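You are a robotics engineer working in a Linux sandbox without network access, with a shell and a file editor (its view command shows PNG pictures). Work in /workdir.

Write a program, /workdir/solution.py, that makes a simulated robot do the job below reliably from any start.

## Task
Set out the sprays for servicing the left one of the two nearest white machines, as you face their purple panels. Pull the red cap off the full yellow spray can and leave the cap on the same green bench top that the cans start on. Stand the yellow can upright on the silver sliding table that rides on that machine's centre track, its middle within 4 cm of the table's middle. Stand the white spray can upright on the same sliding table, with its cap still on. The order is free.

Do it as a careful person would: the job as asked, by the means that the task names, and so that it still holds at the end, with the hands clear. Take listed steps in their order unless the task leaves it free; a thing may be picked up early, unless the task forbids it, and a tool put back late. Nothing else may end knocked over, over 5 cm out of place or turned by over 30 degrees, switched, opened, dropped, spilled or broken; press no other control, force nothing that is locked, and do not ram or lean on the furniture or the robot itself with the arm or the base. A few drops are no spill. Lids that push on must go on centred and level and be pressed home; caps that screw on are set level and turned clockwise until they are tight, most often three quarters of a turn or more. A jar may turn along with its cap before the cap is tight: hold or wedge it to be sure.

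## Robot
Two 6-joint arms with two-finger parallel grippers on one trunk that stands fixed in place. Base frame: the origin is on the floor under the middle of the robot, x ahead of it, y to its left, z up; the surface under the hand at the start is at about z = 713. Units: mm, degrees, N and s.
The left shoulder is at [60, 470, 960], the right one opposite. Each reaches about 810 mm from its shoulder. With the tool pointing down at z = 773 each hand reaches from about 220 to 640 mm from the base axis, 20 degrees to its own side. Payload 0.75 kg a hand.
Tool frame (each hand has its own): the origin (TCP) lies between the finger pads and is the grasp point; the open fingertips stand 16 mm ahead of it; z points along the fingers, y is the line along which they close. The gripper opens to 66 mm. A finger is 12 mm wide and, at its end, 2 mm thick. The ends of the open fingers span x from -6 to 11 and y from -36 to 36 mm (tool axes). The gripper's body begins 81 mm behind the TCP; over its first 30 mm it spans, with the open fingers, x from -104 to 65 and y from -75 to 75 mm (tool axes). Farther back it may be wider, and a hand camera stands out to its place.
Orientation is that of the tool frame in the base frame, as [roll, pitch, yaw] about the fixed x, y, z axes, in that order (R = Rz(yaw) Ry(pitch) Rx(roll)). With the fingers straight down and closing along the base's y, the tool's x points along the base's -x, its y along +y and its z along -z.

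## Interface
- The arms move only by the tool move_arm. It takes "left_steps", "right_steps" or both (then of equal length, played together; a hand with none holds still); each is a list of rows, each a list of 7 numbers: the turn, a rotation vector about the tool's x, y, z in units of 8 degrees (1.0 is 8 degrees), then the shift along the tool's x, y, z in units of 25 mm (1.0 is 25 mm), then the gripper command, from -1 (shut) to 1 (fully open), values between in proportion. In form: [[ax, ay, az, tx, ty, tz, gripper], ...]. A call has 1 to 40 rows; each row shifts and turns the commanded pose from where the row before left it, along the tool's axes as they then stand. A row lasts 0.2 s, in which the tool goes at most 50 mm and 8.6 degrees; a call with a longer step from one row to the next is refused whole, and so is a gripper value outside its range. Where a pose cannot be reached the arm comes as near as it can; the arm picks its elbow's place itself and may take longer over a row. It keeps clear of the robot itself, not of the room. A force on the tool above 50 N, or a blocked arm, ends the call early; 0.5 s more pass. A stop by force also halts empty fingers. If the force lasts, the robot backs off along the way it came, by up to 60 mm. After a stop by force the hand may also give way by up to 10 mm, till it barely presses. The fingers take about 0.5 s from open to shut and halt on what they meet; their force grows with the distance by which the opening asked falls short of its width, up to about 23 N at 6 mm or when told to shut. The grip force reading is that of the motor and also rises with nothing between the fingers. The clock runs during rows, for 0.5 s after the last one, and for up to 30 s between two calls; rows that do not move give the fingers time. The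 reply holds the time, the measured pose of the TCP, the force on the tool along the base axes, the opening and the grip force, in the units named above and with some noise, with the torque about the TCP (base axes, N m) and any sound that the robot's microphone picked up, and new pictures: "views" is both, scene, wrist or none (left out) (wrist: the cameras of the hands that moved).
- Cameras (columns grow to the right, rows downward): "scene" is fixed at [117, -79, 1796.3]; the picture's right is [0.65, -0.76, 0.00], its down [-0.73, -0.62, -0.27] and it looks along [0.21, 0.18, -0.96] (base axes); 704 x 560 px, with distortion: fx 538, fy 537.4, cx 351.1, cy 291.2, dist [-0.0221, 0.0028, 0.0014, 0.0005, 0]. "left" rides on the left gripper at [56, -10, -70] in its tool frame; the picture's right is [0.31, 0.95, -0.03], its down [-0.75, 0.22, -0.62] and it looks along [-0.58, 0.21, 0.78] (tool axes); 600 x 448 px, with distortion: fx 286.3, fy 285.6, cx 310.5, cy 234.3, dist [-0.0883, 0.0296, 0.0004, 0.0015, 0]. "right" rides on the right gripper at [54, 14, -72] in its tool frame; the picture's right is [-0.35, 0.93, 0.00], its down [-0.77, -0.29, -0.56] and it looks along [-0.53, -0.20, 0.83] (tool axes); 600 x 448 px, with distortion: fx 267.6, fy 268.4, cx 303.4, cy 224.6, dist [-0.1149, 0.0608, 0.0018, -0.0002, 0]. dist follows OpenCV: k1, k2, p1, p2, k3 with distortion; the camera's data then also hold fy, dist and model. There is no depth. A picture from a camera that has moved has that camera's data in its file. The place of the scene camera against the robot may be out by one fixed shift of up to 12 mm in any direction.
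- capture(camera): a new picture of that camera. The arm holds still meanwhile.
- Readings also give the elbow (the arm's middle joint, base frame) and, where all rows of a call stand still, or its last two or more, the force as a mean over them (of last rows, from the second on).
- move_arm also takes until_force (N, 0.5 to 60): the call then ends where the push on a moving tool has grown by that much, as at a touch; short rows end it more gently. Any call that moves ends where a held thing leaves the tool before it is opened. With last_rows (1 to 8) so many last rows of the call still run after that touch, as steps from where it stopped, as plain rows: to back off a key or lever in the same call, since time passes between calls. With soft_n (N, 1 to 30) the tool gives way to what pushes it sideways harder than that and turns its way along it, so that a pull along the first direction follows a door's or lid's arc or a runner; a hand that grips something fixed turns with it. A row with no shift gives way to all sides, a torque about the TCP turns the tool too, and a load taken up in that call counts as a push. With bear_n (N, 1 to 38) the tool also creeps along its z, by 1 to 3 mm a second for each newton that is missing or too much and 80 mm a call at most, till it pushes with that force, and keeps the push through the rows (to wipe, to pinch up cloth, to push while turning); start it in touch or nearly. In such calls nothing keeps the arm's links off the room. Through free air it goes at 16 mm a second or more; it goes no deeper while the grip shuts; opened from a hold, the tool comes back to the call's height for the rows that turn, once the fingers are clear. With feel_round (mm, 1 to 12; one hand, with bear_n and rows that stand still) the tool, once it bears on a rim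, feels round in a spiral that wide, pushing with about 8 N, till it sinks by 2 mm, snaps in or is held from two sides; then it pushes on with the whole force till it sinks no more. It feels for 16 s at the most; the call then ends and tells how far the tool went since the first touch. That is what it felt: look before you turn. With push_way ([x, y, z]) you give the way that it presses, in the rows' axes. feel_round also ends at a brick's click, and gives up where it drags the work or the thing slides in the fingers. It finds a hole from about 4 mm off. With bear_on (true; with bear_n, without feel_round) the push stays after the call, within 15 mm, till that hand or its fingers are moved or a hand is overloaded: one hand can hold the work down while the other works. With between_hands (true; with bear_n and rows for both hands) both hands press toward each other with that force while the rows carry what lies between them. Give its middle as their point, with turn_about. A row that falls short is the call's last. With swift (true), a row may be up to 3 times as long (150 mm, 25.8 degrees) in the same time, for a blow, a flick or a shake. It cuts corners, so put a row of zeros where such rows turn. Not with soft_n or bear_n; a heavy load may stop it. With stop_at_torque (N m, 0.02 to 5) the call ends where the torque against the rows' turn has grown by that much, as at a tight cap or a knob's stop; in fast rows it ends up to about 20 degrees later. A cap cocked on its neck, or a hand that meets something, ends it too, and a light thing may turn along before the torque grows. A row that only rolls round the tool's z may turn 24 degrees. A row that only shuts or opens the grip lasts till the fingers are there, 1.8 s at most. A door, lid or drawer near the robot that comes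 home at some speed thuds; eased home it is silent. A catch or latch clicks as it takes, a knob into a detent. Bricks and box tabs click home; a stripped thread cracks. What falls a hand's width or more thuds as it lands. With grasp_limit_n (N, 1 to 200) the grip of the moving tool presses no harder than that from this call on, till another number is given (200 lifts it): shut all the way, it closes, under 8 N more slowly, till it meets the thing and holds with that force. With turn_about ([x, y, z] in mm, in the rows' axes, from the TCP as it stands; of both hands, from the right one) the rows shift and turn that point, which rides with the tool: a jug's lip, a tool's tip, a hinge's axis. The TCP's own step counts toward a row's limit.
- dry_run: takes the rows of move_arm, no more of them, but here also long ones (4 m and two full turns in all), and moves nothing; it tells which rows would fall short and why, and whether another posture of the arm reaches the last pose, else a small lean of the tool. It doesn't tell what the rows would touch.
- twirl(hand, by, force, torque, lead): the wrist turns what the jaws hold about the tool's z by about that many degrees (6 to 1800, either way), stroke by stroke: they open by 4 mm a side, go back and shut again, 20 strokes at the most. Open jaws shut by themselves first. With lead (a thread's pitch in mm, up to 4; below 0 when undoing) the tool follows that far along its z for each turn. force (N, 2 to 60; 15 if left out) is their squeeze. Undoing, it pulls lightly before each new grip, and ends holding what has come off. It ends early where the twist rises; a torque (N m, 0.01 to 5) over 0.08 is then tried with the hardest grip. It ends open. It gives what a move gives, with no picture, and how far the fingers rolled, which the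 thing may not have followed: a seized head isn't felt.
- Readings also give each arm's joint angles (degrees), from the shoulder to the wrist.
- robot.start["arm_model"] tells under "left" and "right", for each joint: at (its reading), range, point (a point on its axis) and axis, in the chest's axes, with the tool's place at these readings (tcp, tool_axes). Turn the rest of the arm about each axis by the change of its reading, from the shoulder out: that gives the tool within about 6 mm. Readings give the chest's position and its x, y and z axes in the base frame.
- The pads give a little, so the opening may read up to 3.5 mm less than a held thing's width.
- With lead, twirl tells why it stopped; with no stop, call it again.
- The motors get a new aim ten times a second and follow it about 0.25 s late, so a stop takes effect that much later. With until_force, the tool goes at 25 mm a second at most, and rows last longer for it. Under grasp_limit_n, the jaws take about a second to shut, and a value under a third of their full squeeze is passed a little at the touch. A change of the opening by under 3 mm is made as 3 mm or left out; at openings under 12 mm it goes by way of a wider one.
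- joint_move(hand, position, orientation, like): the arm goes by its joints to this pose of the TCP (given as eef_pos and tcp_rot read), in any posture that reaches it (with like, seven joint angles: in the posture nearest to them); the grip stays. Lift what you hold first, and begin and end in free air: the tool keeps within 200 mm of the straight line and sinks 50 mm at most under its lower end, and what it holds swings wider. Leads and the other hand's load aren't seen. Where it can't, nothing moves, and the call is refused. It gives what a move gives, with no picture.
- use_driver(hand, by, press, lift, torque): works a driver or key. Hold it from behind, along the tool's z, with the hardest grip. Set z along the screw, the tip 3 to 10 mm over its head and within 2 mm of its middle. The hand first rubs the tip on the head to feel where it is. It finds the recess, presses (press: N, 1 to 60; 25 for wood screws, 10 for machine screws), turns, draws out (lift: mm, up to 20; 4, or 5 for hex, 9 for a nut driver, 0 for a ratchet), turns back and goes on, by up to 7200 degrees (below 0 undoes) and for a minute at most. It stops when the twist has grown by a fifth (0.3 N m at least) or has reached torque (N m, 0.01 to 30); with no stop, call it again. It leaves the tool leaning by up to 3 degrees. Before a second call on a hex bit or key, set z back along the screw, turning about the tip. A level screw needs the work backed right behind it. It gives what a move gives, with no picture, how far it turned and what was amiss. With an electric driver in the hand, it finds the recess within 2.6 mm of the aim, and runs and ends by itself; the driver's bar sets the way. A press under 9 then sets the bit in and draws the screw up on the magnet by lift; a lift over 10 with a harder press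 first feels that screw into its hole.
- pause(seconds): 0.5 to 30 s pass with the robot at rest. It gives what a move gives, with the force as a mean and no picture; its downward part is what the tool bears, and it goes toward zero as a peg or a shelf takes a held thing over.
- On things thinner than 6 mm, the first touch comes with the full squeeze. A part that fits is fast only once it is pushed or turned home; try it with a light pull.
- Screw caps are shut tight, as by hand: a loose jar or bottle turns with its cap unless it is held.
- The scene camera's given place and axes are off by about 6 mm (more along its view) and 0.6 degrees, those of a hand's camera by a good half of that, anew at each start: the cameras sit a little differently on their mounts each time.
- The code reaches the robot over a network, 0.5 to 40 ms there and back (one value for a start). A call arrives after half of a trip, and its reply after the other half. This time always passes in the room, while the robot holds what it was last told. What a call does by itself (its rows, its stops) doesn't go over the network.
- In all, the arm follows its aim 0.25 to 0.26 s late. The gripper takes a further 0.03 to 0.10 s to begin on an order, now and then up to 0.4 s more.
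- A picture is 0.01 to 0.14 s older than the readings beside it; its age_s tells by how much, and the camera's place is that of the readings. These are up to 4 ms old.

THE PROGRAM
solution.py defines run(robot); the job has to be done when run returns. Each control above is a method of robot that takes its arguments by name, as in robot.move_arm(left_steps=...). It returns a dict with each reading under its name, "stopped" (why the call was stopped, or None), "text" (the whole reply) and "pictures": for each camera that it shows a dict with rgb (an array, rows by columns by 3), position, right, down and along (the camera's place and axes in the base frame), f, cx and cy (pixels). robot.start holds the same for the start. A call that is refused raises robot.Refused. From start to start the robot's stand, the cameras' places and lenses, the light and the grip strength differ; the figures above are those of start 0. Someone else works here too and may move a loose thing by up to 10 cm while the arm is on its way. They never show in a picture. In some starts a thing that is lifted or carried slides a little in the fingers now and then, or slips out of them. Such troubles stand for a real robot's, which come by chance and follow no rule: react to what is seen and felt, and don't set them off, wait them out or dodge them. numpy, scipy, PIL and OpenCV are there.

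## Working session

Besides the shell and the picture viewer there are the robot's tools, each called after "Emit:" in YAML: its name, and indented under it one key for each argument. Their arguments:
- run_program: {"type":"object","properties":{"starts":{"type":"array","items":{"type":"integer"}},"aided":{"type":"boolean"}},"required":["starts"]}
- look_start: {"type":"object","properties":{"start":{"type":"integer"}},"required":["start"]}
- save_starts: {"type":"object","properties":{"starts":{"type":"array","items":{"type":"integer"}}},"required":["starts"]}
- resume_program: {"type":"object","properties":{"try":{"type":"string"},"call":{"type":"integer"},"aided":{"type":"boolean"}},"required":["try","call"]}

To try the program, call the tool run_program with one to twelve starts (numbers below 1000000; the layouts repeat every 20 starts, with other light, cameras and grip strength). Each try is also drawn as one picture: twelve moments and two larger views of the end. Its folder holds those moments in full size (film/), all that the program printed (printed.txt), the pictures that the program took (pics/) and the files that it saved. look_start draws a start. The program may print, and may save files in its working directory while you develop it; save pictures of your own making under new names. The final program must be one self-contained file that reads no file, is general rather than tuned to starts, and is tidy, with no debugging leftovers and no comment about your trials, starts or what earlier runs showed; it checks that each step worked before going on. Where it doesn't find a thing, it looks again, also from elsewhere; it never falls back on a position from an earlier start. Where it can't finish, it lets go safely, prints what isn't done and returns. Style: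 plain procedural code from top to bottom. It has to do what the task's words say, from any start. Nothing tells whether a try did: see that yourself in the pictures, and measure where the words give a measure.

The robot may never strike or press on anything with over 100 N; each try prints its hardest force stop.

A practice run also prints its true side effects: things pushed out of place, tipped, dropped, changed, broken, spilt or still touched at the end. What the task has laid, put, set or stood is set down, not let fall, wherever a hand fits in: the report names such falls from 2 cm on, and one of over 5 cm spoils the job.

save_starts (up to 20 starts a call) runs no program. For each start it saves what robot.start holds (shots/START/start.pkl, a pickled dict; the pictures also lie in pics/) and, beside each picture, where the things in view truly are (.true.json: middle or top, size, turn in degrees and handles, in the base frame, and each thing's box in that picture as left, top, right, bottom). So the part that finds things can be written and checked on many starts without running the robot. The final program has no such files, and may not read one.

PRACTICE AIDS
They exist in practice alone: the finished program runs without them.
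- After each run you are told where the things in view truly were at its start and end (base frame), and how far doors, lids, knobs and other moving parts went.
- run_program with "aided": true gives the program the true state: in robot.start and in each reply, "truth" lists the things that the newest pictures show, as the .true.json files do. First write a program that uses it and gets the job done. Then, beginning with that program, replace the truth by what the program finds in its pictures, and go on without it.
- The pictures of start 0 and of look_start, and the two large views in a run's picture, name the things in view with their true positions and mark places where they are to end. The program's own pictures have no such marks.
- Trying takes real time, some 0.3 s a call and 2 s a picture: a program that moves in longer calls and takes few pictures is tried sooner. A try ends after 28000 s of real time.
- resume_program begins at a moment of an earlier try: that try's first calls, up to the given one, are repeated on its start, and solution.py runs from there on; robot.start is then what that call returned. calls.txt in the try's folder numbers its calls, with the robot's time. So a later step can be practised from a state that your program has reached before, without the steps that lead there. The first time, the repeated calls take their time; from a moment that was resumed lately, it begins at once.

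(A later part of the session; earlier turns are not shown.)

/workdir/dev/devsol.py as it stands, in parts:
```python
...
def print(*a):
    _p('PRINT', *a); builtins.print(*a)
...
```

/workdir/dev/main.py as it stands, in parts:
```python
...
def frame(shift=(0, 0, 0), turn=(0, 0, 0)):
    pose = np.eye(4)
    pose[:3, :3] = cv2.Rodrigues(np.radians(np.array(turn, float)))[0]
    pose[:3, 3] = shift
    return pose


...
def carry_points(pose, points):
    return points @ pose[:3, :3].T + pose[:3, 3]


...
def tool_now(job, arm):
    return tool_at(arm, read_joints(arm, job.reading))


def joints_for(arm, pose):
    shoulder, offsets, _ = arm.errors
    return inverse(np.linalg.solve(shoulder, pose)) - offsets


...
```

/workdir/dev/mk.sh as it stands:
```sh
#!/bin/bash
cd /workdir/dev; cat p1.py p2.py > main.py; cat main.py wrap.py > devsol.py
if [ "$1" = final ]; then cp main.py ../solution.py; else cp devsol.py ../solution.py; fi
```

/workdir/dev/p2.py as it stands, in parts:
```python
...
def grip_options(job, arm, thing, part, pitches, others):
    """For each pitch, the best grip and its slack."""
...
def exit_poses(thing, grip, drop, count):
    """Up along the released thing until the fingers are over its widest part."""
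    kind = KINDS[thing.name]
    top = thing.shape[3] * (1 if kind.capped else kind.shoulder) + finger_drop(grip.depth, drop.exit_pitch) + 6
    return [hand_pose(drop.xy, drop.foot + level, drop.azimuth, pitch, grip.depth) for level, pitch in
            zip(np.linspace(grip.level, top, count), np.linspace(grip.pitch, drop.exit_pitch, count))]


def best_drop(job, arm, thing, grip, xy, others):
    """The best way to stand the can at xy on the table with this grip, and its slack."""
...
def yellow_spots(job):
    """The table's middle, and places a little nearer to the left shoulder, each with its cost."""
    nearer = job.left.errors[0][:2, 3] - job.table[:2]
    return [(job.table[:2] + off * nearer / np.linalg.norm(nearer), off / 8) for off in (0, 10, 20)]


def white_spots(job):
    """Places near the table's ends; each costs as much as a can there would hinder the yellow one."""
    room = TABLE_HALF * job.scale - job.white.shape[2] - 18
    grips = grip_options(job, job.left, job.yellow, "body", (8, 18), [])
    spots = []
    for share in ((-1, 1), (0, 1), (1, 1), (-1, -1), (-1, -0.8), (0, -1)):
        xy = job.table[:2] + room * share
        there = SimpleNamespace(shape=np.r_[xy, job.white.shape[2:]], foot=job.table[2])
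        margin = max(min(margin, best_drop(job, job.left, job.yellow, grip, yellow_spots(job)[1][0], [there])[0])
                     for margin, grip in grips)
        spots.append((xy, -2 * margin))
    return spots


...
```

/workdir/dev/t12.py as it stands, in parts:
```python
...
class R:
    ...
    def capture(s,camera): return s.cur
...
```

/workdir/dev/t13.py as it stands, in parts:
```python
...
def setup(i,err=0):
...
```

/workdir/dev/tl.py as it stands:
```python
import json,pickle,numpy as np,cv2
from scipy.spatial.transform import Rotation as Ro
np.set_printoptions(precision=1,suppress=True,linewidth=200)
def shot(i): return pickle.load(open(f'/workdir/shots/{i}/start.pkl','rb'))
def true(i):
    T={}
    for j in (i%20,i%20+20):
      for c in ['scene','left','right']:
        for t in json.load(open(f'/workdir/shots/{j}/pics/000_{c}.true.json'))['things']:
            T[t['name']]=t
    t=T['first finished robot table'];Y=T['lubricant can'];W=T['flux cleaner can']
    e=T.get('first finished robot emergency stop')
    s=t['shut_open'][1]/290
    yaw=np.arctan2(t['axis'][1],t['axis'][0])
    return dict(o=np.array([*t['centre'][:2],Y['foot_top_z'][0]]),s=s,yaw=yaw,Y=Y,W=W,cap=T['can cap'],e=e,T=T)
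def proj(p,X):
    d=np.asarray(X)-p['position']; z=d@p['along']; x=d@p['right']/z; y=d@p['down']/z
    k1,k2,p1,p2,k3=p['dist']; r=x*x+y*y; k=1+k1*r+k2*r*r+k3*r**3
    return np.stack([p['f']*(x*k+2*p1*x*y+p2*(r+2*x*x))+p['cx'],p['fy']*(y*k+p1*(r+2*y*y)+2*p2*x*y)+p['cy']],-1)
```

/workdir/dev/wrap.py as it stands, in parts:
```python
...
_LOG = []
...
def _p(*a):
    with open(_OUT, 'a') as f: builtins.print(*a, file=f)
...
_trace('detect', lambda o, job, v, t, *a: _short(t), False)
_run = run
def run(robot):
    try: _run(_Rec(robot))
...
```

View /workdir/runs/008_start0/film.png

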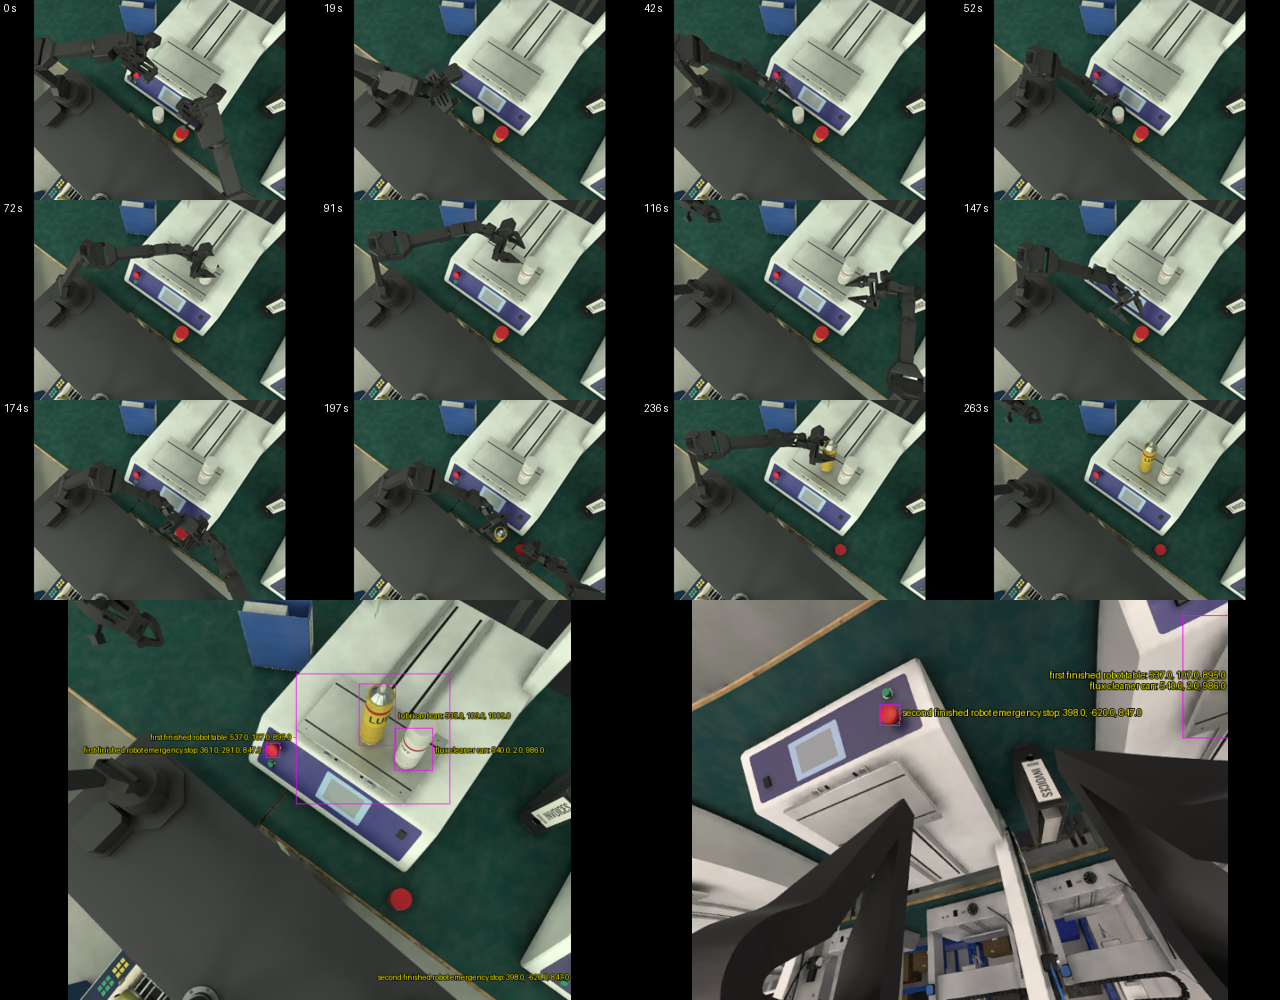

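```bash
cd /workdir/runs/008_start0; grep -v fit_can out.txt | sed 's/ \[0\.[0-9]s\]//; s/  */ /g' | cut -c1-170; ls film pics | head -70 | tr '\n' ' '
```

```text
4 look ( left) -> view n97 rms 0.12 f0 s 0.960 [ 0.1 543.4 92.8 705.2 2.1] [ 0.7 -0.8 1.8 -0.2 0. -0. -0.1 -0.7 -0.7 -3.3 -2.9 -1.2 0.1 0. -0.1]
5 travel ( left [-71.9 -10.6 98.6 24.3 76.4 -52.5]) -> None q[-72 -10 98 24 77 -52] F[5.3, -12.6, 6.2] gap 66.1
6 look ( left) -> view n142 rms 0.13 f1 s 0.946 [ -0.3 548.4 107.8 717.4 4.1] [ 0.6 -0.9 1.3 -0.4 0.6 -0. -0.2 -1. -0.1 -2.1 -3.3 -2.9 2.7 2.2 -2.9]
7 travel ( left [-16.2 5.8 63.2 -44.5 104.9 -21.1]) -> None q[-16 5 65 -45 105 -20] F[-15.2, 1.9, -12.3] gap 66.1
8 look ( left) -> view n143 rms 0.12 f2 s 0.953 [ -0.3 551.3 91.7 710.7 2.5] [ 0.6 -0.8 1.6 -0.1 0.8 -0. -0.1 0. -1. -2.7 -4. -1.5 3.1 1.7 -2.8]
9 travel ( left [-21. -8.2 102.3 -26.6 70. -9.7]) -> None q[-20 -8 102 -27 71 -9] F[12.5, -2.6, 5.3] gap 66.1
10 look ( left) -> view n120 rms 0.18 f3 s 0.954 [ -0.4 551.5 91.6 710.9 2.6] [ 0.6 -0.8 1.6 -0. 0.7 -0. -0.2 0.2 -1.2 -2.7 -3.9 -1.6 3.1 1.8 -2.9]
11 travel ( left [-34. -28.1 109. -8.4 74.9 -13.2]) -> None q[-33 -28 109 -9 75 -13] F[9.4, -4.4, 5.4] gap 66.1
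12 look ( left) -> view n155 rms 0.28 f4 s 0.948 [ -0.3 549.3 93.1 713.5 2.5] [ 0.6 -0.8 1.5 -0.1 0.6 -0. -0.2 0.2 -1.1 -2.7 -3.8 -1.6 3.1 1.7 -2.8]
13 travel ( left [-23.6 -3.6 94.2 -35.4 95.1 -11. ]) -> None q[-23 -4 95 -36 95 -11] F[-11.3, 3.0, -7.9] gap 66.1
14 look ( left) -> view n136 rms 0.25 f5 s 0.946 [ -0.2 548.1 94.7 714.6 2.7] [ 0.6 -0.8 1.4 0. 0.6 -0. -0.2 -0.1 -0.9 -2.7 -3.9 -1.8 3.2 1.7 -2.9]
14 detect -> True {name=white can shape=[-265. -25.6 29.9 172.8] foot=0.00 found=True measured=True}
14 detect -> True {name=yellow can shape=[-282.4 -171. 29.4 221.5] foot=0.00 found=True measured=True}
14 white_spots -> (([-53.5 116.6] 3.03) ([ -0.2 116.6] 2) ([ 53. 116.6] -15.81) ([ -53.5 -116.6] -11.67) ([-53.5 -93.3] 2) ([ -0.2 -116.6] -30.00)) 
14 plan_can -> ({level=108.17 depth=15.00 azimuth=-90.00 pitch=23 part=body} {xy=[ -0.2 -116.6] foot=192.45 azimuth=-72.62 exit_pitch=23}) 
15 travel ( left [-48.2 -2.5 116.4 -14.6 54.3 49.9]) -> None q[-48 -3 116 -15 55 50] F[3.9, -2.4, 5.3] gap 66.1
16 look ( left) -> view n72 rms 0.33 f5 s 0.948 [ -0.3 549. 94. 713.5 2.7] [ 0.6 -0.8 1.5 0. 0.7 -0. -0.2 -0.1 -0.9 -2.7 -3.9 -1.7 3.1 1.7 -2.9]
16 detect -> True {name=white can shape=[-264.3 -27.3 30.1 173.6] foot=0.00 found=True measured=True}
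17 travel ( left [ -37.1 12.1 139.4 -112.2 54.7 153.5]) -> None q[ -37 11 139 -112 54 153] F[0.9, -2.9, 5.5] gap 66.1
18 look ( left) -> view n43 rms 0.59 f5 s 0.947 [ -0.3 548.7 94.6 713.1 2.7] [ 0.6 -0.8 1.5 0.1 0.8 -0. -0.2 -0.3 -0.8 -2.6 -3.9 -1.8 3.2 1.7 -2.9]
18 line_up -> True 
20 nudge -> [-1.7 -0.8 0.2] q[ -48 16 126 -116 45 146] F[-6.2, 9.2, 3.9] gap 66.1
21 nudge -> [ 0.5 -0.5 0.2] q[ -48 17 126 -118 46 148] F[1.0, -1.8, 4.9] gap 66.1
22 nudge -> [-0.7 0. 1.2] q[ -48 19 126 -119 46 150] F[-3.4, 4.1, 5.2] gap 66.1
23 nudge -> [-0.9 0.2 0.3] q[ -48 20 126 -121 47 152] F[-1.0, 0.5, 6.6] gap 66.1
24 nudge -> [-1.7 0.6 -1.1] q[ -48 22 126 -123 48 155] F[2.7, -2.8, 5.3] gap 66.1
25 nudge -> [-1.3 -0.1 -1.7] q[ -48 23 127 -124 49 156] F[1.8, -0.2, 5.8] gap 66.1
26 nudge -> [ 1.9 -0.3 1.8] q[ -48 25 126 -124 50 157] F[-5.3, 5.8, 6.5] gap 66.1
27 nudge -> [-0.3 -0.3 0.5] q[ -48 27 126 -126 51 159] F[-4.3, 7.9, 6.7] gap 66.1
28 nudge -> [ 0.2 0.9 -1.7] q[ -48 28 126 -126 52 160] F[-6.8, 4.8, 6.2] gap 66.1
29 nudge -> [-1.2 0.4 -1.2] q[ -48 30 126 -128 53 163] F[-0.2, 1.5, 5.6] gap 66.1
30 nudge -> [ 0.3 -0.1 -0.2] q[ -48 32 126 -129 54 163] F[-4.9, 7.9, 7.8] gap 66.1
31 nudge -> [1. 0.2 0.9] q[ -48 34 125 -130 55 165] F[-6.0, 6.1, 7.6] gap 66.1
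31 lower -> None 
32 nudge -> [ 1.5 -0.4 2.5] q[ -48 34 125 -129 55 165] F[1.2, -1.1, -8.9] gap 66.1
33 nudge -> [ 1.3 -0.5 2.7] q[ -48 34 125 -129 54 165] F[-1.2, 1.4, -8.3] gap 66.1
34 set_grip ( left 0.65) -> 54.20 q[ -48 34 125 -129 54 165] F[-1.8, 1.0, -7.9] gap 54.2
35 set_grip ( left -1) -> 52.10 q[ -48 34 125 -130 54 165] F[0.3, -1.5, -1.6] gap 52.1
35 close_on -> True 
35 take_can -> ({level=109.18 depth=15.00 azimuth=-90.00 pitch=23 part=body} {xy=[ -0.2 -116.6] foot=192.45 azimuth=-72.62 exit_pitch=23}) [1.2s]
38 nudge -> [ 1.7 -0.2 1.5] q[-37 43 53 -54 40 68] F[6.7, -5.2, -1.0] gap 50.0
39 nudge -> [0. 0.2 4.4] q[-37 43 54 -56 39 69] F[1.6, -0.1, 3.9] gap 50.0
40 nudge -> [0.5 0.7 0.6] q[-37 43 54 -56 39 70] F[17.0, -11.2, 2.5] gap 50.0
41 nudge -> [-0.5 1.3 -3.8] q[-37 43 54 -58 38 71] F[8.0, -6.2, 4.6] gap 50.0
42 nudge -> [-0. 0.9 -6. ] q[-37 43 55 -59 38 72] F[13.2, -9.7, 9.7] gap 50.0
43 nudge -> [ 0. 0.7 -10.3] q[-37 43 56 -60 38 74] F[15.8, -10.9, 15.4] gap 50.0
43 lower -> 30.29 
44 nudge -> [-0.4 1.4 -0. ] q[-37 44 54 -56 39 70] F[-19.8, 14.0, 2.4] gap 50.0
45 set_grip ( left 0.68) -> 56.00 q[-37 44 53 -55 40 69] F[-17.1, 10.7, -0.6] gap 56.0
46 set_grip ( left 1) -> 65.80 q[-37 44 54 -56 40 70] F[-8.2, 4.7, 2.2] gap 65.8
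47 nudge -> [-1. 1.1 11.6] q[-37 45 53 -56 40 69] F[6.2, -4.3, -3.5] gap 65.8
48 nudge -> [-1.1 -0.4 11.2] q[-37 44 53 -54 40 67] F[-0.1, 0.6, -7.2] gap 65.8
49 nudge -> [0.3 1.2 4.9] q[-37 43 51 -53 41 65] F[-1.1, -0.5, -7.9] gap 65.8
50 nudge -> [-0.6 0.8 4.2] q[-37 43 49 -50 42 63] F[-1.0, -0.4, -8.2] gap 65.8
51 nudge -> [-1.2 0.1 1.9] q[-37 43 48 -48 43 60] F[-1.0, -0.1, -7.8] gap 65.8
52 nudge -> [-1.4 -0. 0.2] q[-37 43 45 -47 45 58] F[-2.1, 1.3, -8.4] gap 65.8
53 nudge -> [-1.1 -0.5 -1.8] q[-37 43 43 -45 46 55] F[-1.4, 1.5, -7.3] gap 65.8
54 nudge -> [-1.2 1.4 6. ] q[-37 44 41 -43 47 53] F[-21.8, 17.3, -5.2] gap 65.8
55 nudge -> [-0.2 0.3 3.3] q[-37 43 39 -42 48 51] F[-0.6, -0.6, -8.3] gap 65.8
56 nudge -> [ 0. -0.4 -5. ] q[-37 43 38 -41 49 50] F[-12.4, 9.3, -5.3] gap 65.8
57 nudge -> [ 0.1 0.2 -5. ] q[-37 43 38 -42 49 51] F[10.1, -6.4, 7.0] gap 65.8
58 nudge -> [-0.3 -0.1 5.2] q[-37 44 39 -42 48 51] F[13.7, -10.6, 6.4] gap 65.8
59 set_down -> None 
59 move_to_table -> None 
60 travel ( left [ 0 -28 85 0 105 0]) -> None q[ 2 -28 85 -1 105 1] F[8.4, -1.1, 9.8] gap 65.8
61 travel ( right [ 55.9 -18.3 116.4 9. 31.6 45.4]) -> None q[ 56 -19 116 9 32 45] F[1.7, 1.9, 8.0] gap 66.1
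62 look ( right) -> view n120 rms 0.10 f6 s 0.947 [ -0.3 542.2 95.9 711.4 2.3] [ 3.8 -4.9 1.9 0. 0. -0. -0.5 0.1 0.2 -0.7 1.4 -0.2 -2.5 0.4 1.2]
63 travel ( right [ 72.5 16.4 72.6 -25.8 83.7 -44.4]) -> None q[ 72 16 73 -26 83 -44] F[-4.9, -18.7, -9.8] gap 66.1
64 look ( right) -> view n122 rms 0.15 f7 s 0.948 [ -0.3 544.4 98.3 712.2 2.7] [ 4.4 -3.8 0.9 0.1 0.1 -0. -1.1 0.3 -0.4 0.3 1.8 -1.7 -2.4 0.5 1.2]
65 travel ( right [28.7 34.8 58.1 62.3 86.6 25.3]) -> None q[28 34 59 63 87 25] F[-20.8, -10.3, -5.0] gap 66.1
66 look ( right) -> view n119 rms 0.23 f8 s 0.947 [ -0.3 544.2 97.3 712. 2.7] [ 4.6 -2.7 1.2 -0.1 0.2 -0. -1.2 -0.1 0. 0.3 1.8 -1.7 -2.6 0.5 1.2]
67 travel ( right [53.2 24.8 45.9 27.9 89.4 34.9]) -> None q[53 26 47 28 89 35] F[-2.2, -2.8, -10.5] gap 66.1
68 look ( right) -> view n121 rms 0.24 f9 s 0.948 [ -0.3 544. 96.9 711.9 2.7] [ 4.7 -2.5 1.3 -0.1 0.2 -0. -1.2 -0.2 0.1 0.2 1.8 -1.7 -2.6 0.4 1.2]
69 travel ( right [44.1 12. 70.1 24.9 65.1 30.1]) -> None q[44 13 70 25 66 30] F[15.9, 15.5, 9.0] gap 66.1
70 look ( right) -> view n131 rms 0.14 f10 s 0.947 [ -0.4 543.9 96.9 712. 2.7] [ 4.7 -2.5 1.3 -0.1 0.2 -0. -1.2 -0.1 0.1 0.2 1.8 -1.7 -2.6 0.4 1.2]
71 travel ( right [ 0 -28 85 0 105 0]) -> None q[ -2 -28 86 2 104 -1] F[7.8, 0.8, 9.3] gap 66.1
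71 plan_can -> ({level=134.50 depth=15.00 azimuth=-105.00 pitch=13 part=body} {xy=[-0.4 0. ] foot=192.80 azimuth=-60.23 exit_pitch=13}) 
72 travel ( left [-57.5 21.3 74.4 -13. 73.5 50.1]) -> None q[-57 21 74 -13 74 50] F[-7.9, 14.7, -3.1] gap 65.8
73 look ( left) -> view n41 rms 0.58 f10 s 0.948 [ -0.4 543.8 97.1 711.8 2.7] [-3.9 1.7 0.3 0.2 0.9 -0. -0.2 -0.5 -0.7 -2.6 -4. -1.8 3.2 1.7 -2.9]
73 detect -> True {name=yellow can shape=[-283.5 -173.6 29.7 220.5] foot=0.00 found=True measured=True}
74 travel ( left [ -48.3 27. 107.6 -103.9 58.9 137.1]) -> None q[ -48 26 107 -103 59 137] F[1.3, -2.3, 4.7] gap 65.8
75 look ( left) -> view NOMATCH q[ -48. 26. 107. -103. 59. 137.]
75 line_up -> False 
75 plan_can -> ({level=133.70 depth=15.00 azimuth=-110.00 pitch=18 part=body} {xy=[-0.4 0. ] foot=192.87 azimuth=-60.23 exit_pitch=18}) 
76 travel ( left [-56.6 24.1 70.3 -14.4 76.5 55.6]) -> None q[-56 24 70 -14 77 56] F[-3.1, 4.6, 1.3] gap 65.8
77 look ( left) -> view n38 rms 0.38 f10 s 0.948 [ -0.4 543.7 97.1 711.9 2.7] [-3.8 1.6 0.2 0.2 0.9 -0. -0.2 -0.6 -0.6 -2.6 -4. -1.8 3.2 1.7 -2.9]
77 detect -> True {name=yellow can shape=[-283.5 -173.7 29.7 220.2] foot=0.00 found=True measured=True}
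78 travel ( left [-47.2 28. 101.5 -91.2 59.3 127.3]) -> None q[-47 28 101 -91 59 127] F[-0.1, 1.3, 3.8] gap 65.8
79 look ( left) -> view NOMATCH q[-47. 28. 101. -91. 59. 127.]
79 line_up -> True 
81 nudge -> [ 2.2 -0.2 3.9] q[-56 33 88 -90 51 117] F[3.9, -1.7, 4.9] gap 65.8
82 nudge -> [-2.1 -1. 2.7] q[-56 34 88 -90 51 118] F[0.6, -1.4, 4.4] gap 65.8
83 nudge -> [-1. -1.1 2.2] q[-56 34 88 -91 51 118] F[4.7, -8.4, -2.0] gap 65.8
84 nudge -> [-0.3 -1. 1. ] q[-56 35 88 -91 52 119] F[1.4, -2.2, 4.7] gap 65.8
85 nudge -> [-0.2 -1.5 2.4] q[-56 36 88 -92 52 121] F[1.6, -2.3, 3.6] gap 65.8
86 nudge -> [-1.5 -0.6 -1.7] q[-56 37 88 -94 52 123] F[2.4, -1.8, 4.3] gap 65.8
87 nudge -> [ 0.4 -0.8 1.3] q[-56 38 89 -95 52 125] F[-1.3, -0.1, 4.5] gap 65.8
88 nudge -> [ 2.2 -1.2 3.3] q[-56 39 89 -95 52 126] F[-9.1, 11.4, 4.8] gap 65.8
89 nudge -> [ 0.9 -0.4 0.7] q[-56 40 89 -97 52 127] F[-8.4, 12.2, 6.1] gap 65.8
90 nudge -> [ 0.9 -0.1 1.2] q[-56 42 89 -98 53 129] F[-9.4, 11.2, 5.7] gap 65.8
91 nudge -> [ 0.9 -0.4 0.7] q[-56 43 89 -99 53 131] F[-6.9, 7.7, 5.8] gap 65.8
92 nudge -> [-0. -0.3 0.7] q[ -56 44 89 -100 53 132] F[-7.5, 12.1, 5.4] gap 65.8
93 nudge -> [0.9 0.5 0.9] q[ -56 45 88 -100 53 133] F[-8.7, 11.8, 6.9] gap 65.8
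94 nudge -> [-0.2 0.4 2.4] q[ -56 47 88 -102 53 135] F[-5.7, 7.1, 6.2] gap 65.8
95 nudge -> [-0.3 -0.3 -1.2] q[ -56 47 88 -102 53 136] F[-5.7, 6.8, 5.4] gap 65.8
95 lower -> None 
96 nudge -> [0.3 0.5 1. ] q[ -56 48 87 -102 54 136] F[-9.3, 11.0, 5.6] gap 65.8
97 set_grip ( left 0.63) -> 53.90 q[ -56 48 87 -102 54 136] F[-8.7, 11.5, 5.0] gap 53.9
98 set_grip ( left -1) -> 51.80 q[ -56 48 87 -102 54 136] F[-8.0, 10.8, 5.9] gap 51.8
98 close_on -> True 
98 take_can -> ({level=133.59 depth=15.00 azimuth=-110.00 pitch=18 part=body} {xy=[-0.4 0. ] foot=192.87 azimuth=-60.23 exit_pitch=18}) [1.8s]
98 plan_cap -> ({level=217.35 depth=24.55 azimuth=90.00 pitch=44 part=cap} {xy=[-269.6 -303.6] foot=0.00 azimuth=95 exit_pitch=44}) 
99 travel ( right [ 46.1 -9.4 114.4 18.2 59.2 -53.1]) -> None q[ 46 -10 113 18 60 -53] F[0.5, 2.5, 7.8] gap 66.1
100 look ( right) -> view n75 rms 0.26 f10 s 0.947 [ -0.5 543.5 96.9 712.2 2.7] [ 4.5 -2.2 1.2 -0.1 0.2 -0. -1.1 -0.3 0.2 0.2 1.9 -1.6 -2.8 0.4 1.2]
101 travel ( right [ 39.8 -9. 127.9 55.1 43.1 -87.7]) -> None q[ 40 -10 128 55 44 -88] F[1.8, 1.6, 8.2] gap 66.1
102 look ( right) -> view n66 rms 0.22 f10 s 0.947 [ -0.5 543.5 97. 712.4 2.7] [ 4.5 -2.1 1.2 -0.1 0.2 -0. -1.1 -0.2 0.1 0.2 1.9 -1.6 -2.8 0.3 1.2]
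102 line_up -> True 
104 nudge -> [-0.5 -0.8 -0.8] q[ 53 3 117 55 33 -79] F[3.0, 1.3, 7.0] gap 66.1
105 nudge -> [ 1.1 -0.1 0.4] q[ 53 4 117 57 33 -82] F[2.3, 2.2, 6.7] gap 66.1
106 nudge -> [ 0.7 -0.2 0.6] q[ 53 5 118 58 32 -83] F[0.5, -2.0, 3.9] gap 66.1
107 nudge -> [ 0.7 -0.5 -0.4] q[ 53 6 119 60 31 -86] F[3.0, 1.9, 6.7] gap 66.1
108 nudge -> [ 0.6 -1. 1.2] q[ 53 7 119 64 30 -90] F[3.6, 1.8, 7.1] gap 66.1
109 nudge -> [ 1.6 -0.7 -1.3] q[ 53 8 120 66 30 -93] F[2.5, 2.5, 6.1] gap 66.1
110 nudge -> [-0.8 0.4 0. ] q[ 52 9 121 69 29 -96] F[2.9, 1.8, 6.6] gap 66.1
110 lower -> None 
111 nudge -> [3.1 1. 3. ] q[ 53 9 121 68 29 -95] F[-3.4, -2.8, -3.9] gap 66.1
112 nudge -> [-1.5 1. 0. ] q[ 52 9 121 69 29 -96] F[-5.7, -4.4, -5.1] gap 66.1
113 set_grip ( right 0.56) -> 51.40 q[ 52 9 121 68 29 -95] F[-5.0, -3.8, -5.4] gap 51.4
114 set_grip ( right -1) -> 50.40 q[ 52 9 121 68 29 -95] F[-6.0, -4.3, 0.2] gap 50.4
114 close_on -> True 
115 nudge -> [-1.1 0.2 -6.1] q[ -56 48 87 -102 54 136] F[-5.4, 14.0, 11.5] gap 51.8
SOUND 116 pop
117 nudge -> [ 0.4 -1.7 0.1] q[ -56 47 88 -102 53 136] F[9.3, -14.2, -14.1] gap 51.8
118 nudge -> [-0.8 -1.4 1.4] q[ 53 4 116 54 34 -78] F[0.1, 1.2, -7.7] gap 50.4
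120 nudge -> [ 0.3 -0.8 -1.4] q[ 30 32 136 99 41 -161] F[-7.5, -4.2, 8.3] gap 50.4
121 nudge -> [ 0.3 -1.3 -1.3] q[ 30 32 135 99 41 -162] F[-6.3, -5.0, 8.3] gap 50.4
122 nudge -> [ 0.3 -0.3 -1.2] q[ 30 33 135 100 41 -163] F[-7.9, -3.2, 8.7] gap 50.4
123 nudge -> [-0.8 -0.5 -0.6] q[ 30 34 135 100 41 -163] F[-8.1, -3.3, 8.8] gap 50.4
124 nudge -> [-0.5 -0.5 -0.2] q[ 30 35 135 101 41 -165] F[-4.3, -2.5, 7.9] gap 50.4
125 nudge -> [-0.7 -1. -1.9] q[ 30 36 134 101 42 -165] F[-9.3, -5.4, 12.8] gap 50.4
126 nudge -> [-1.4 -2.6 -5.3] q[ 30 36 134 102 42 -166] F[-5.1, -4.1, 17.1] gap 50.0
127 nudge -> [-1.1 -3.4 -5.7] q[ 30 37 134 103 42 -167] F[-10.5, -8.8, 30.4] gap 50.0
128 nudge -> [-1.5 -3.5 -9.6] q[ 30 37 134 103 43 -168] F[-16.6, -13.1, 42.7] gap 50.0
128 lower -> 17.56 
129 nudge -> [-0.2 -3.5 -1.9] q[ 30 37 134 102 42 -166] F[8.1, 3.5, -13.8] gap 50.0
130 set_grip ( right 0.63) -> 53.90 q[ 30 37 134 102 42 -166] F[1.7, -0.4, 0.3] gap 53.9
131 set_grip ( right 1) -> 65.80 q[ 30 37 134 102 42 -166] F[1.5, -0.4, -1.3] gap 65.8
132 nudge -> [-0.3 -3.2 -1.4] q[ 30 35 135 101 41 -164] F[7.1, 5.1, -12.8] gap 65.8
133 nudge -> [-0.1 -2.1 -0.5] q[ 30 34 135 99 41 -163] F[7.3, 5.0, -13.1] gap 65.8
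134 nudge -> [ 0. -0.8 -0.6] q[ 30 32 135 98 41 -161] F[7.7, 4.0, -13.8] gap 65.8
135 nudge -> [ 0.9 -0.4 0.4] q[ 30 31 136 98 41 -160] F[8.3, 5.6, -13.4] gap 65.8
136 nudge -> [ 0.9 -0.8 0.5] q[ 30 31 136 97 41 -159] F[8.3, 6.3, -13.2] gap 65.8
137 nudge -> [ 1.1 0.4 -0.4] q[ 30 29 137 97 41 -159] F[9.4, 6.2, -12.1] gap 65.8
138 nudge -> [ 0.3 -0.1 0.5] q[ 30 28 137 96 41 -157] F[-4.0, -3.5, -9.4] gap 65.8
139 nudge -> [-0.7 -0.7 -0.5] q[ 30 27 137 95 41 -156] F[2.5, 1.8, -10.4] gap 65.8
140 nudge -> [0.9 0.1 0.1] q[ 30 26 137 94 41 -155] F[8.8, 5.8, -11.8] gap 65.8
141 nudge -> [1.4 1.5 0.5] q[ 29 26 137 92 41 -153] F[-7.5, -2.1, -1.2] gap 65.8
142 set_down -> None 
142 pull_cap -> None 
143 travel ( right [ 0 -28 85 0 105 0]) -> None q[ -3 -28 86 2 105 -2] F[0.8, 0.9, -11.2] gap 65.8
146 nudge -> [-0.8 0.5 11.2] q[-30 23 87 -84 30 98] F[2.4, 0.7, 1.3] gap 51.4
147 nudge -> [-1.6 0.9 10. ] q[-30 23 87 -85 30 99] F[13.4, -9.0, -10.9] gap 51.4
148 nudge -> [0.3 0.6 6.1] q[-30 23 87 -85 30 98] F[8.9, -7.6, -12.5] gap 51.4
149 nudge -> [ 0.7 -0.2 1.7] q[-30 22 87 -84 30 98] F[13.0, -7.2, -11.1] gap 51.4
150 nudge -> [-0.1 -0.9 5.5] q[-30 23 88 -86 30 100] F[-3.5, 1.5, -2.8] gap 51.4
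151 nudge -> [-1. -0.2 -1. ] q[-30 23 88 -88 30 101] F[6.5, -5.3, -4.0] gap 51.4
152 nudge -> [-0.7 0. 0.2] q[-30 23 88 -88 30 102] F[0.6, 0.0, -1.8] gap 51.4
153 nudge -> [-0.1 -0.2 -2.2] q[-30 23 88 -89 30 104] F[1.5, -2.0, 0.2] gap 51.4
154 nudge -> [-0.5 -0.5 0. ] q[-30 24 89 -91 30 106] F[-1.3, -1.0, 0.9] gap 51.4
155 nudge -> [-1.4 -0.2 -4.1] q[-30 24 89 -92 30 106] F[-0.5, 0.1, 3.1] gap 51.4
156 nudge -> [-1.5 -0.1 -8.2] q[-30 24 89 -94 30 108] F[3.8, -2.3, 6.8] gap 51.4
156 lower -> 20.16 
157 nudge -> [0.3 0.8 1.4] q[-30 24 89 -91 30 105] F[-13.7, 6.2, -4.4] gap 51.4
158 set_grip ( left 0.67) -> 54.60 q[-30 24 88 -90 30 105] F[-8.8, 3.3, -3.0] gap 54.6
159 set_grip ( left 1) -> 65.50 q[-30 24 88 -90 31 105] F[-7.1, 3.0, -2.1] gap 65.5
160 nudge -> [-1.8 0.6 3.1] q[-30 23 87 -87 30 101] F[1.0, 1.2, -7.3] gap 65.5
161 nudge -> [-1.7 0.6 3.1] q[-30 23 87 -85 30 99] F[-0.2, -0.7, -8.9] gap 65.5
162 nudge -> [-1. -0.5 3.3] q[-30 22 87 -84 30 97] F[2.4, -0.7, -7.2] gap 65.5
163 nudge -> [-0. -0.1 2. ] q[-30 22 86 -80 30 93] F[-0.5, -1.5, -7.6] gap 65.5
164 nudge -> [-0.4 0. 0.3] q[-30 21 84 -77 31 90] F[-0.7, -0.7, -7.5] gap 65.5
165 nudge -> [ 0.9 -0.2 1. ] q[-30 21 84 -75 31 88] F[-0.1, -1.2, -8.2] gap 65.5
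166 nudge -> [ 0.1 -0.8 0. ] q[-30 20 83 -73 31 85] F[1.5, 0.0, -7.1] gap 65.5
167 nudge -> [-0.1 -0.2 -0.3] q[-30 20 82 -69 31 81] F[-0.2, 0.2, -8.5] gap 65.5
168 nudge -> [ 0.2 0.3 -0.4] q[-30 20 80 -66 32 78] F[-0.4, -1.2, -8.4] gap 65.5
169 nudge -> [-0.3 0.2 -3.1] q[-30 20 80 -67 32 78] F[1.9, -1.3, 0.9] gap 65.5
170 set_down -> None 
170 move_to_table -> None 
171 travel ( left [ 0 -28 85 0 105 0]) -> None q[ 2 -28 86 -2 104 1] F[2.0, -0.8, -8.1] gap 65.5
film: 00_0s.png 01_19s.png 02_42s.png 03_52s.png 04_72s.png 05_91s.png 06_116s.png 07_147s.png 08_174s.png 09_197s.png 10_236s.png 11_263s.png  pics: 000_left.json 000_left.png 000_right.json 000_right.png 000_scene.json 000_scene.png 006_left.json 006_left.png 009_left.json 009_left.png 011_left.json 011_left.png 014_left.json 014_left.png 016_left.json 016_left.png 018_left.json 018_left.png 021_left.json 021_left.png 024_left.json 024_left.png 077_right.json 077_right.png 080_right.json 080_right.png 083_right.json 083_right.png 085_right.json 085_right.png 087_right.json 087_right.png 091_left.json 091_left.png 094_left.json 094_left.png 096_left.json 096_left.png 099_left.json 099_left.png 122_right.json 122_right.png 124_right.json 124_right.png 
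```

```bash
cd /workdir/dev && cat > t14.py <<'E'
from t13 import *
for i in (1,3,4,5,6,10,13,14,16,18):
    job=setup(i); sh=job.left.errors[0][:3,3]; sr=job.right.errors[0][:3,3]
    y=job.yellow.shape; top=job.table[2]+0.815*y[3]-sh[2]
    d=np.linalg.norm(sh[:2])
    print(i,'L',sh.round(),round(d),'R',round(np.linalg.norm(sr[:2])),'dia',2*y[2],'shoulder above',round(top),'tcp reach at p0',[round(np.sqrt(603**2-(top+k)**2)+200-d) for k in (-90,-46,14,25)])
E
python3 t14.py; python3 - <<'E'
import sys; sys.path.insert(0,'/workdir/dev')
import tl; print(tl.shot(0)['arm_model']['left']['range'])
E
cd ..; python3 - <<'E'
import cv2,numpy as np
a=[cv2.imread(f'/workdir/runs/008_start0/film/{n}.png') for n in ('04_72s','08_174s','10_236s','11_263s')]
print(a[0].shape)
c=[(440,190),(400,370),(400,160),(430,170)]
o=[cv2.resize(i[y-90:y+90,x-110:x+110],None,fx=3,fy=3,interpolation=cv2.INTER_CUBIC) for i,(x,y) in zip(a,c)]
o=np.vstack([np.hstack(o[:2]),np.hstack(o[2:])]); cv2.imwrite('/workdir/v/a.png',(255*(o/255)**0.6).astype(np.uint8))
E
```

```text
1 L [-628.  305.  165.] 698 R 840 dia 60.0 shoulder above 249 tcp reach at p0 [83, 69, 44, 39]
3 L [-595.  387.  181.] 710 R 853 dia 66.0 shoulder above 232 tcp reach at p0 [76, 64, 41, 36]
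4 L [-546.  387.  159.] 670 R 791 dia 60.0 shoulder above 272 tcp reach at p0 [105, 89, 61, 55]
5 L [-597.  384.  167.] 710 R 781 dia 66.0 shoulder above 270 tcp reach at p0 [66, 50, 23, 17]
6 L [-696.  209.  189.] 727 R 950 dia 65.0 shoulder above 221 tcp reach at p0 [62, 50, 29, 24]
10 L [-579.  460.  273.] 740 R 672 dia 55.0 shoulder above 98 tcp reach at p0 [63, 61, 53, 51]
13 L [-578.  312.  140.] 657 R 885 dia 60.0 shoulder above 287 tcp reach at p0 [113, 96, 66, 59]
14 L [-628.  347.  180.] 717 R 822 dia 58.0 shoulder above 225 tcp reach at p0 [70, 59, 36, 32]
16 L [-558.  433.  172.] 707 R 747 dia 62.0 shoulder above 244 tcp reach at p0 [76, 63, 38, 33]
18 L [-556.  405.  151.] 688 R 765 dia 69.0 shoulder above 284 tcp reach at p0 [83, 66, 36, 30]
[[-175.0, 175.0], [-104.0, 70.0], [0.0, 0.0], [2.0, 178.0], [-175.0, 175.0], [-105.0, 126.0], [-175.0, 175.0]]
(400, 640, 3)Traceback (most recent call last):
  File "<stdin>", line 6, in <module>
    return _nx.concatenate(arrs, 1, dtype=dtype, casting=casting)
           ~~~~~~~~~~~~~~~^^^^^^^^^^^^^^^^^^^^^^^^^^^^^^^^^^^^^^^
ValueError: all the input array dimensions except for the concatenation axis must match exactly, but along dimension 0, the array at index 0 has size 540 and the array at index 1 has size 360
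```

View /workdir/v/a.png

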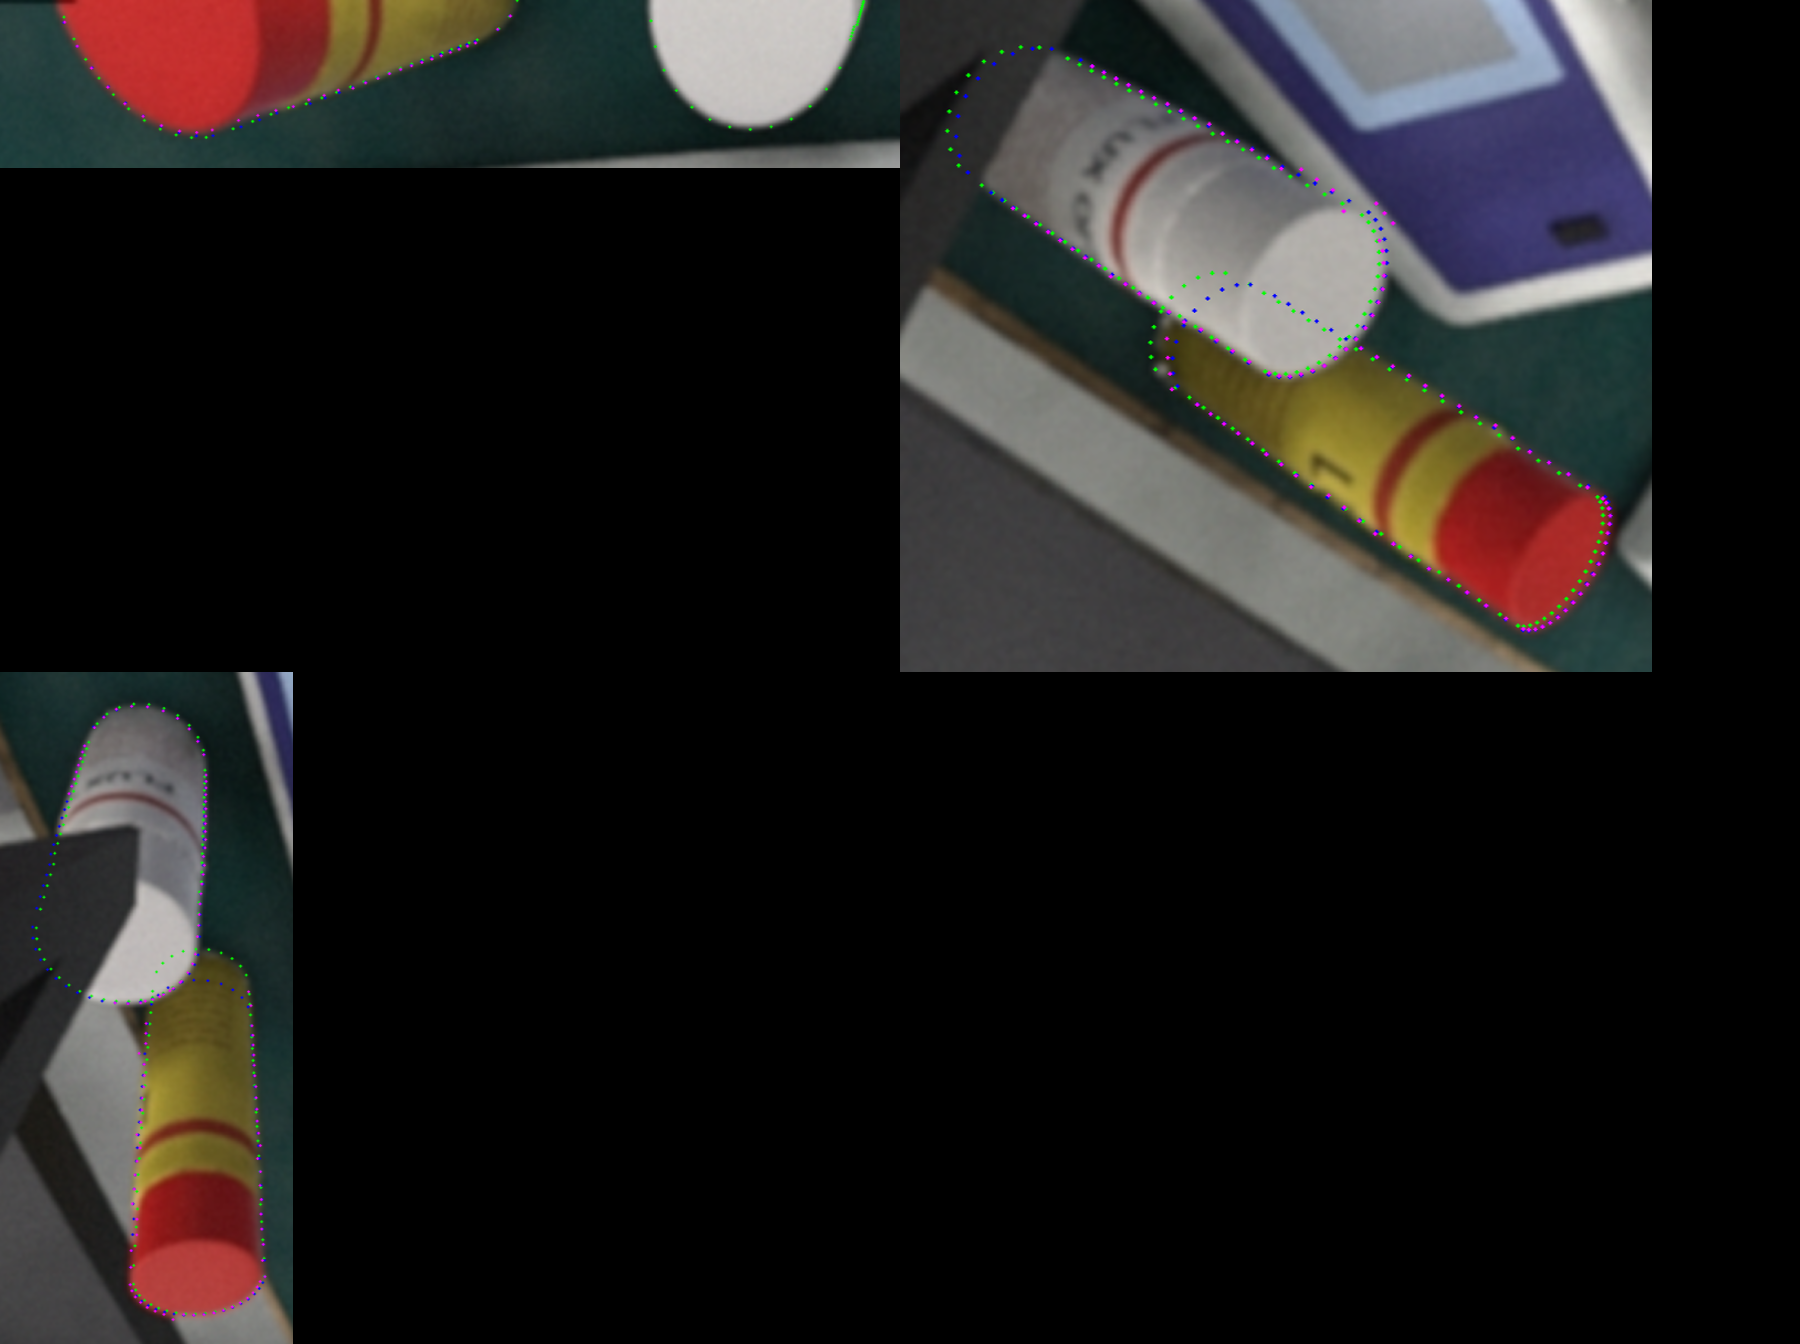

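```bash
cd /workdir/dev && python3 - <<'E'
s=open('p2.py').read()
s=s.replace("job.white.shape[2] - 18","job.white.shape[2] - 15")
s=s.replace("for share in ((-1, 1), (0, 1), (1, 1), (-1, -1), (-1, -0.8), (0, -1)):","for share in [(x, 1) for x in np.linspace(-0.5, 1, 7)] + [(-1, -0.8), (-1, -1), (-0.5, -1), (0, -1)]:")
open('p2.py','w').write(s)
s=open('wrap.py').read()
s=s.replace("_run = run\n",'''_TRUE = {}
def _truth(job, arm, tag):
    if 'truth' not in job.robot.start: return
    for n, k, o in _LOG:
        for t in o.get('truth', []):
            if t['name'] == 'first finished robot table': _TRUE.setdefault('t', t)
            if t['name'] == 'lubricant can': _TRUE.setdefault('z', t['foot_top_z'][0])
    o = job.robot.capture(camera=arm.name); _LOG[-1] = ('dev', *_LOG[-1][1:])
    t = _TRUE['t']; F = np.linalg.inv(frame((*t['centre'][:2], _TRUE['z']), (0, 0, np.degrees(np.arctan2(t['axis'][1], t['axis'][0])))))
    T = tool_now(job, arm); az = np.degrees(np.arctan2(T[1, 2], T[0, 2])); H = np.linalg.inv(frame(T[:3, 3], (0, 0, az)))
    for t in o['truth']:
        c = carry_points(F, np.array(t['centre'], float)); h = carry_points(H, c)
        if 'can' in t['name'] and np.linalg.norm(h[:2]) < 70: _p(len(_LOG) - 1, 'TRUE', tag, t['name'], c, 'fwd/left/up', h, 'tilt', t['tilt'], 'gap', job.reading[arm.name + '_finger_gap'])
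def _hook(name, before):
    f = globals()[name]
    def g(job, arm, *a, **k):
        if before: _truth(job, arm, name)
        o = f(job, arm, *a, **k)
        if not before: _truth(job, arm, name)
        return o
    globals()[name] = g
_hook('set_down', True); _hook('close_on', False)
_run = run
''')
open('wrap.py','w').write(s)
E
./mk.sh; time python3 t13.py 0 | cut -c1-2,66-; python3 t13.py 1 | grep -c cannot;  python3 t13.py 2 | grep cannot
```

```text
 0W az-95.0 p23 -> [   0. -121.] az-78 e23 m15| Y az-110.0 p18 -> [0. 0.] az-71 e18 m15| C az90.0 p44 d25 -> [-270. -302.] az95
 1W az-90.0 p13 -> [ 17. 138.] az-35 e13 m15| Y az-90.0 p18 -> [-18.   9.] az-21 e0 m13| C az90.0 p44 d31 -> [-299. -331.] az90
 2W az-35.0 p23 -> [ -30. -124.] az-28 e5 m13| Y az-90.0 p13 -> [0. 0.] az-53 e13 m14| C az90.0 p44 d25 -> [-271. -301.] az90
 3W az-80.0 p13 -> [  0. 133.] az-53 e13 m15| Y az-90.0 p8 -> [-17.  11.] az-28 e0 m3| C az90.0 p44 d32 -> [-295. -328.] az90
 4W az-90.0 p13 -> [ 34. 139.] az-53 e13 m15| Y az-90.0 p18 -> [-8.  6.] az-30 e0 m13| C az90.0 p44 d36 -> [-301. -339.] az90
 5W az-80.0 p13 -> [-33. 138.] az-54 e13 m15the left hand cannot take the yellow can to the table
 6W az-80.0 p13 -> [-32. 132.] az-32 e13 m15the left hand cannot take the yellow can to the table
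 7W az-80.0 p23 -> [   0. -126.] az-59 e5 m13| Y az-90.0 p13 -> [0. 0.] az-66 e13 m15| C az90.0 p44 d24 -> [-275. -316.] az110
 8W az-85.0 p13 -> [ -30. -124.] az-63 e0 m13| Y az-90.0 p13 -> [-8.  6.] az-64 e13 m15| C az90.0 p44 d32 -> [-271. -301.] az90
 9W az-90.0 p23 -> [   0. -119.] az-78 e23 m15| Y az-95.0 p13 -> [0. 0.] az-71 e13 m15| C az90.0 p44 d22 -> [-264. -310.] az90
10W az-80.0 p18 -> [ 56. 118.] az-48 e18 m15| Y az-75.0 p23 -> [0. 0.] az-23 e5 m10| C az90.0 p44 d26 -> [-263. -306.] az75
11W az-85.0 p13 -> [ -28. -118.] az-60 e0 m12| Y az-90.0 p13 -> [-16.  12.] az-56 e13 m15| C az90.0 p44 d29 -> [-263. -305.] az115
12W az-85.0 p23 -> [ -29. -121.] az-61 e23 m15| Y az-90.0 p13 -> [-8.  6.] az-57 e13 m15| C az90.0 p44 d27 -> [-267. -294.] az100
13W az-85.0 p13 -> [  0. 143.] az-46 e13 m15| Y az-90.0 p18 -> [-9.  5.] az-18 e0 m13| C az90.0 p44 d33 -> [-307. -327.] az90
14W az-70.0 p13 -> [  0. 137.] az-49 e13 m15| Y az-90.0 p18 -> [-18.  10.] az-19 e0 m11| C az90.0 p44 d29 -> [-295. -321.] az90
15W az-80.0 p18 -> [ 57. 120.] az-43 e18 m15| Y az-90.0 p23 -> [0. 0.] az-18 e5 m13| C az90.0 p44 d28 -> [-269. -316.] az100
16W az-80.0 p13 -> [-33. 138.] az-59 e13 m15the left hand cannot take the yellow can to the table
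17W az-85.0 p18 -> [ -30. -122.] az-65 e5 m14| Y az-90.0 p13 -> [-16.  12.] az-61 e13 m15| C az90.0 p44 d27 -> [-268. -321.] az95
18W az-80.0 p13 -> [-16. 138.] az-56 e13 m15the left hand cannot take the yellow can to the table
19W az-90.0 p13 -> [ -30. -124.] az-66 e5 m14| Y az-90.0 p18 -> [-8.  6.] az-51 e18 m14| C az90.0 p44 d32 -> [-274. -317.] az95
3
 5 s1.07 W[-291.  -23.   33.  210.] Y[-305. -195.   33.  269.] | W az-80.0 p13 -> [-33. 138.] az-54 e13 m15the left hand cannot take the yellow can to the table
16 s1.06 W[-298.  -21.   31.  192.] Y[-317. -203.   31.  247.] | W az-80.0 p13 -> [-17. 138.] az-60 e13 m15the left hand cannot take the yellow can to the table
18 s1.08 W[-297.  -11.   34.  206.] Y[-312. -195.   34.  264.] | W az-80.0 p13 -> [-33. 138.] az-57 e13 m15the left hand cannot take the yellow can to the table
real	0m53.807s
user	0m53.613s
sys	0m0.099s
```

```bash
cd /workdir/dev && cat > t14.py <<'E'
from t13 import *
for i in (5,6,16,18):
    job=setup(i); arm=job.left; can=job.yellow
    for m,g in M.grip_options(job,arm,can,'body',(8,18),[]):
        xy=M.yellow_spots(job)[2][0]
        radial = np.degrees(np.arctan2(*(xy - arm.errors[0][:2, 3])[::-1]))
        d=NS(xy=xy,foot=job.table[2],azimuth=radial,exit_pitch=0)
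        print(i,round(m),g.pitch,g.depth,round(M.best_drop(job,arm,can,g,xy,[])[0],1),[M.joints_for(arm,p).round()[[2,3,4]] for p in M.exit_poses(can,g,d,3)])
E
python3 t14.py
```

```text
5 27 8 27.0 -1.9 [array([47., -0., 16.]), array([30.,  0., 25.]), array([11., -0., 34.])]
5 27 18 27.0 -8.0 [array([32.,  0., 36.]), array([11., -0., 40.]), array([11., -0., 34.])]
6 23 8 27.0 -4.9 [array([49., -0., 10.]), array([38., -0., 16.]), array([11., -0., 29.])]
6 26 18 27.0 -4.7 [array([37., -0., 28.]), array([30., -0., 26.]), array([11., -0., 29.])]
16 22 8 25.238095238095227 2.6 [array([55., -0.,  9.]), array([45.,  0., 15.]), array([23., -0., 26.])]
16 20 18 25.238095238095227 2.2 [array([44.,  0., 27.]), array([38., -0., 24.]), array([23., -0., 26.])]
18 23 8 27.0 -1.9 [array([54.,  0., 14.]), array([40.,  0., 22.]), array([11.,  0., 36.])]
18 22 18 27.0 -2.3 [array([42.,  0., 33.]), array([31.,  0., 32.]), array([11.,  0., 36.])]
```

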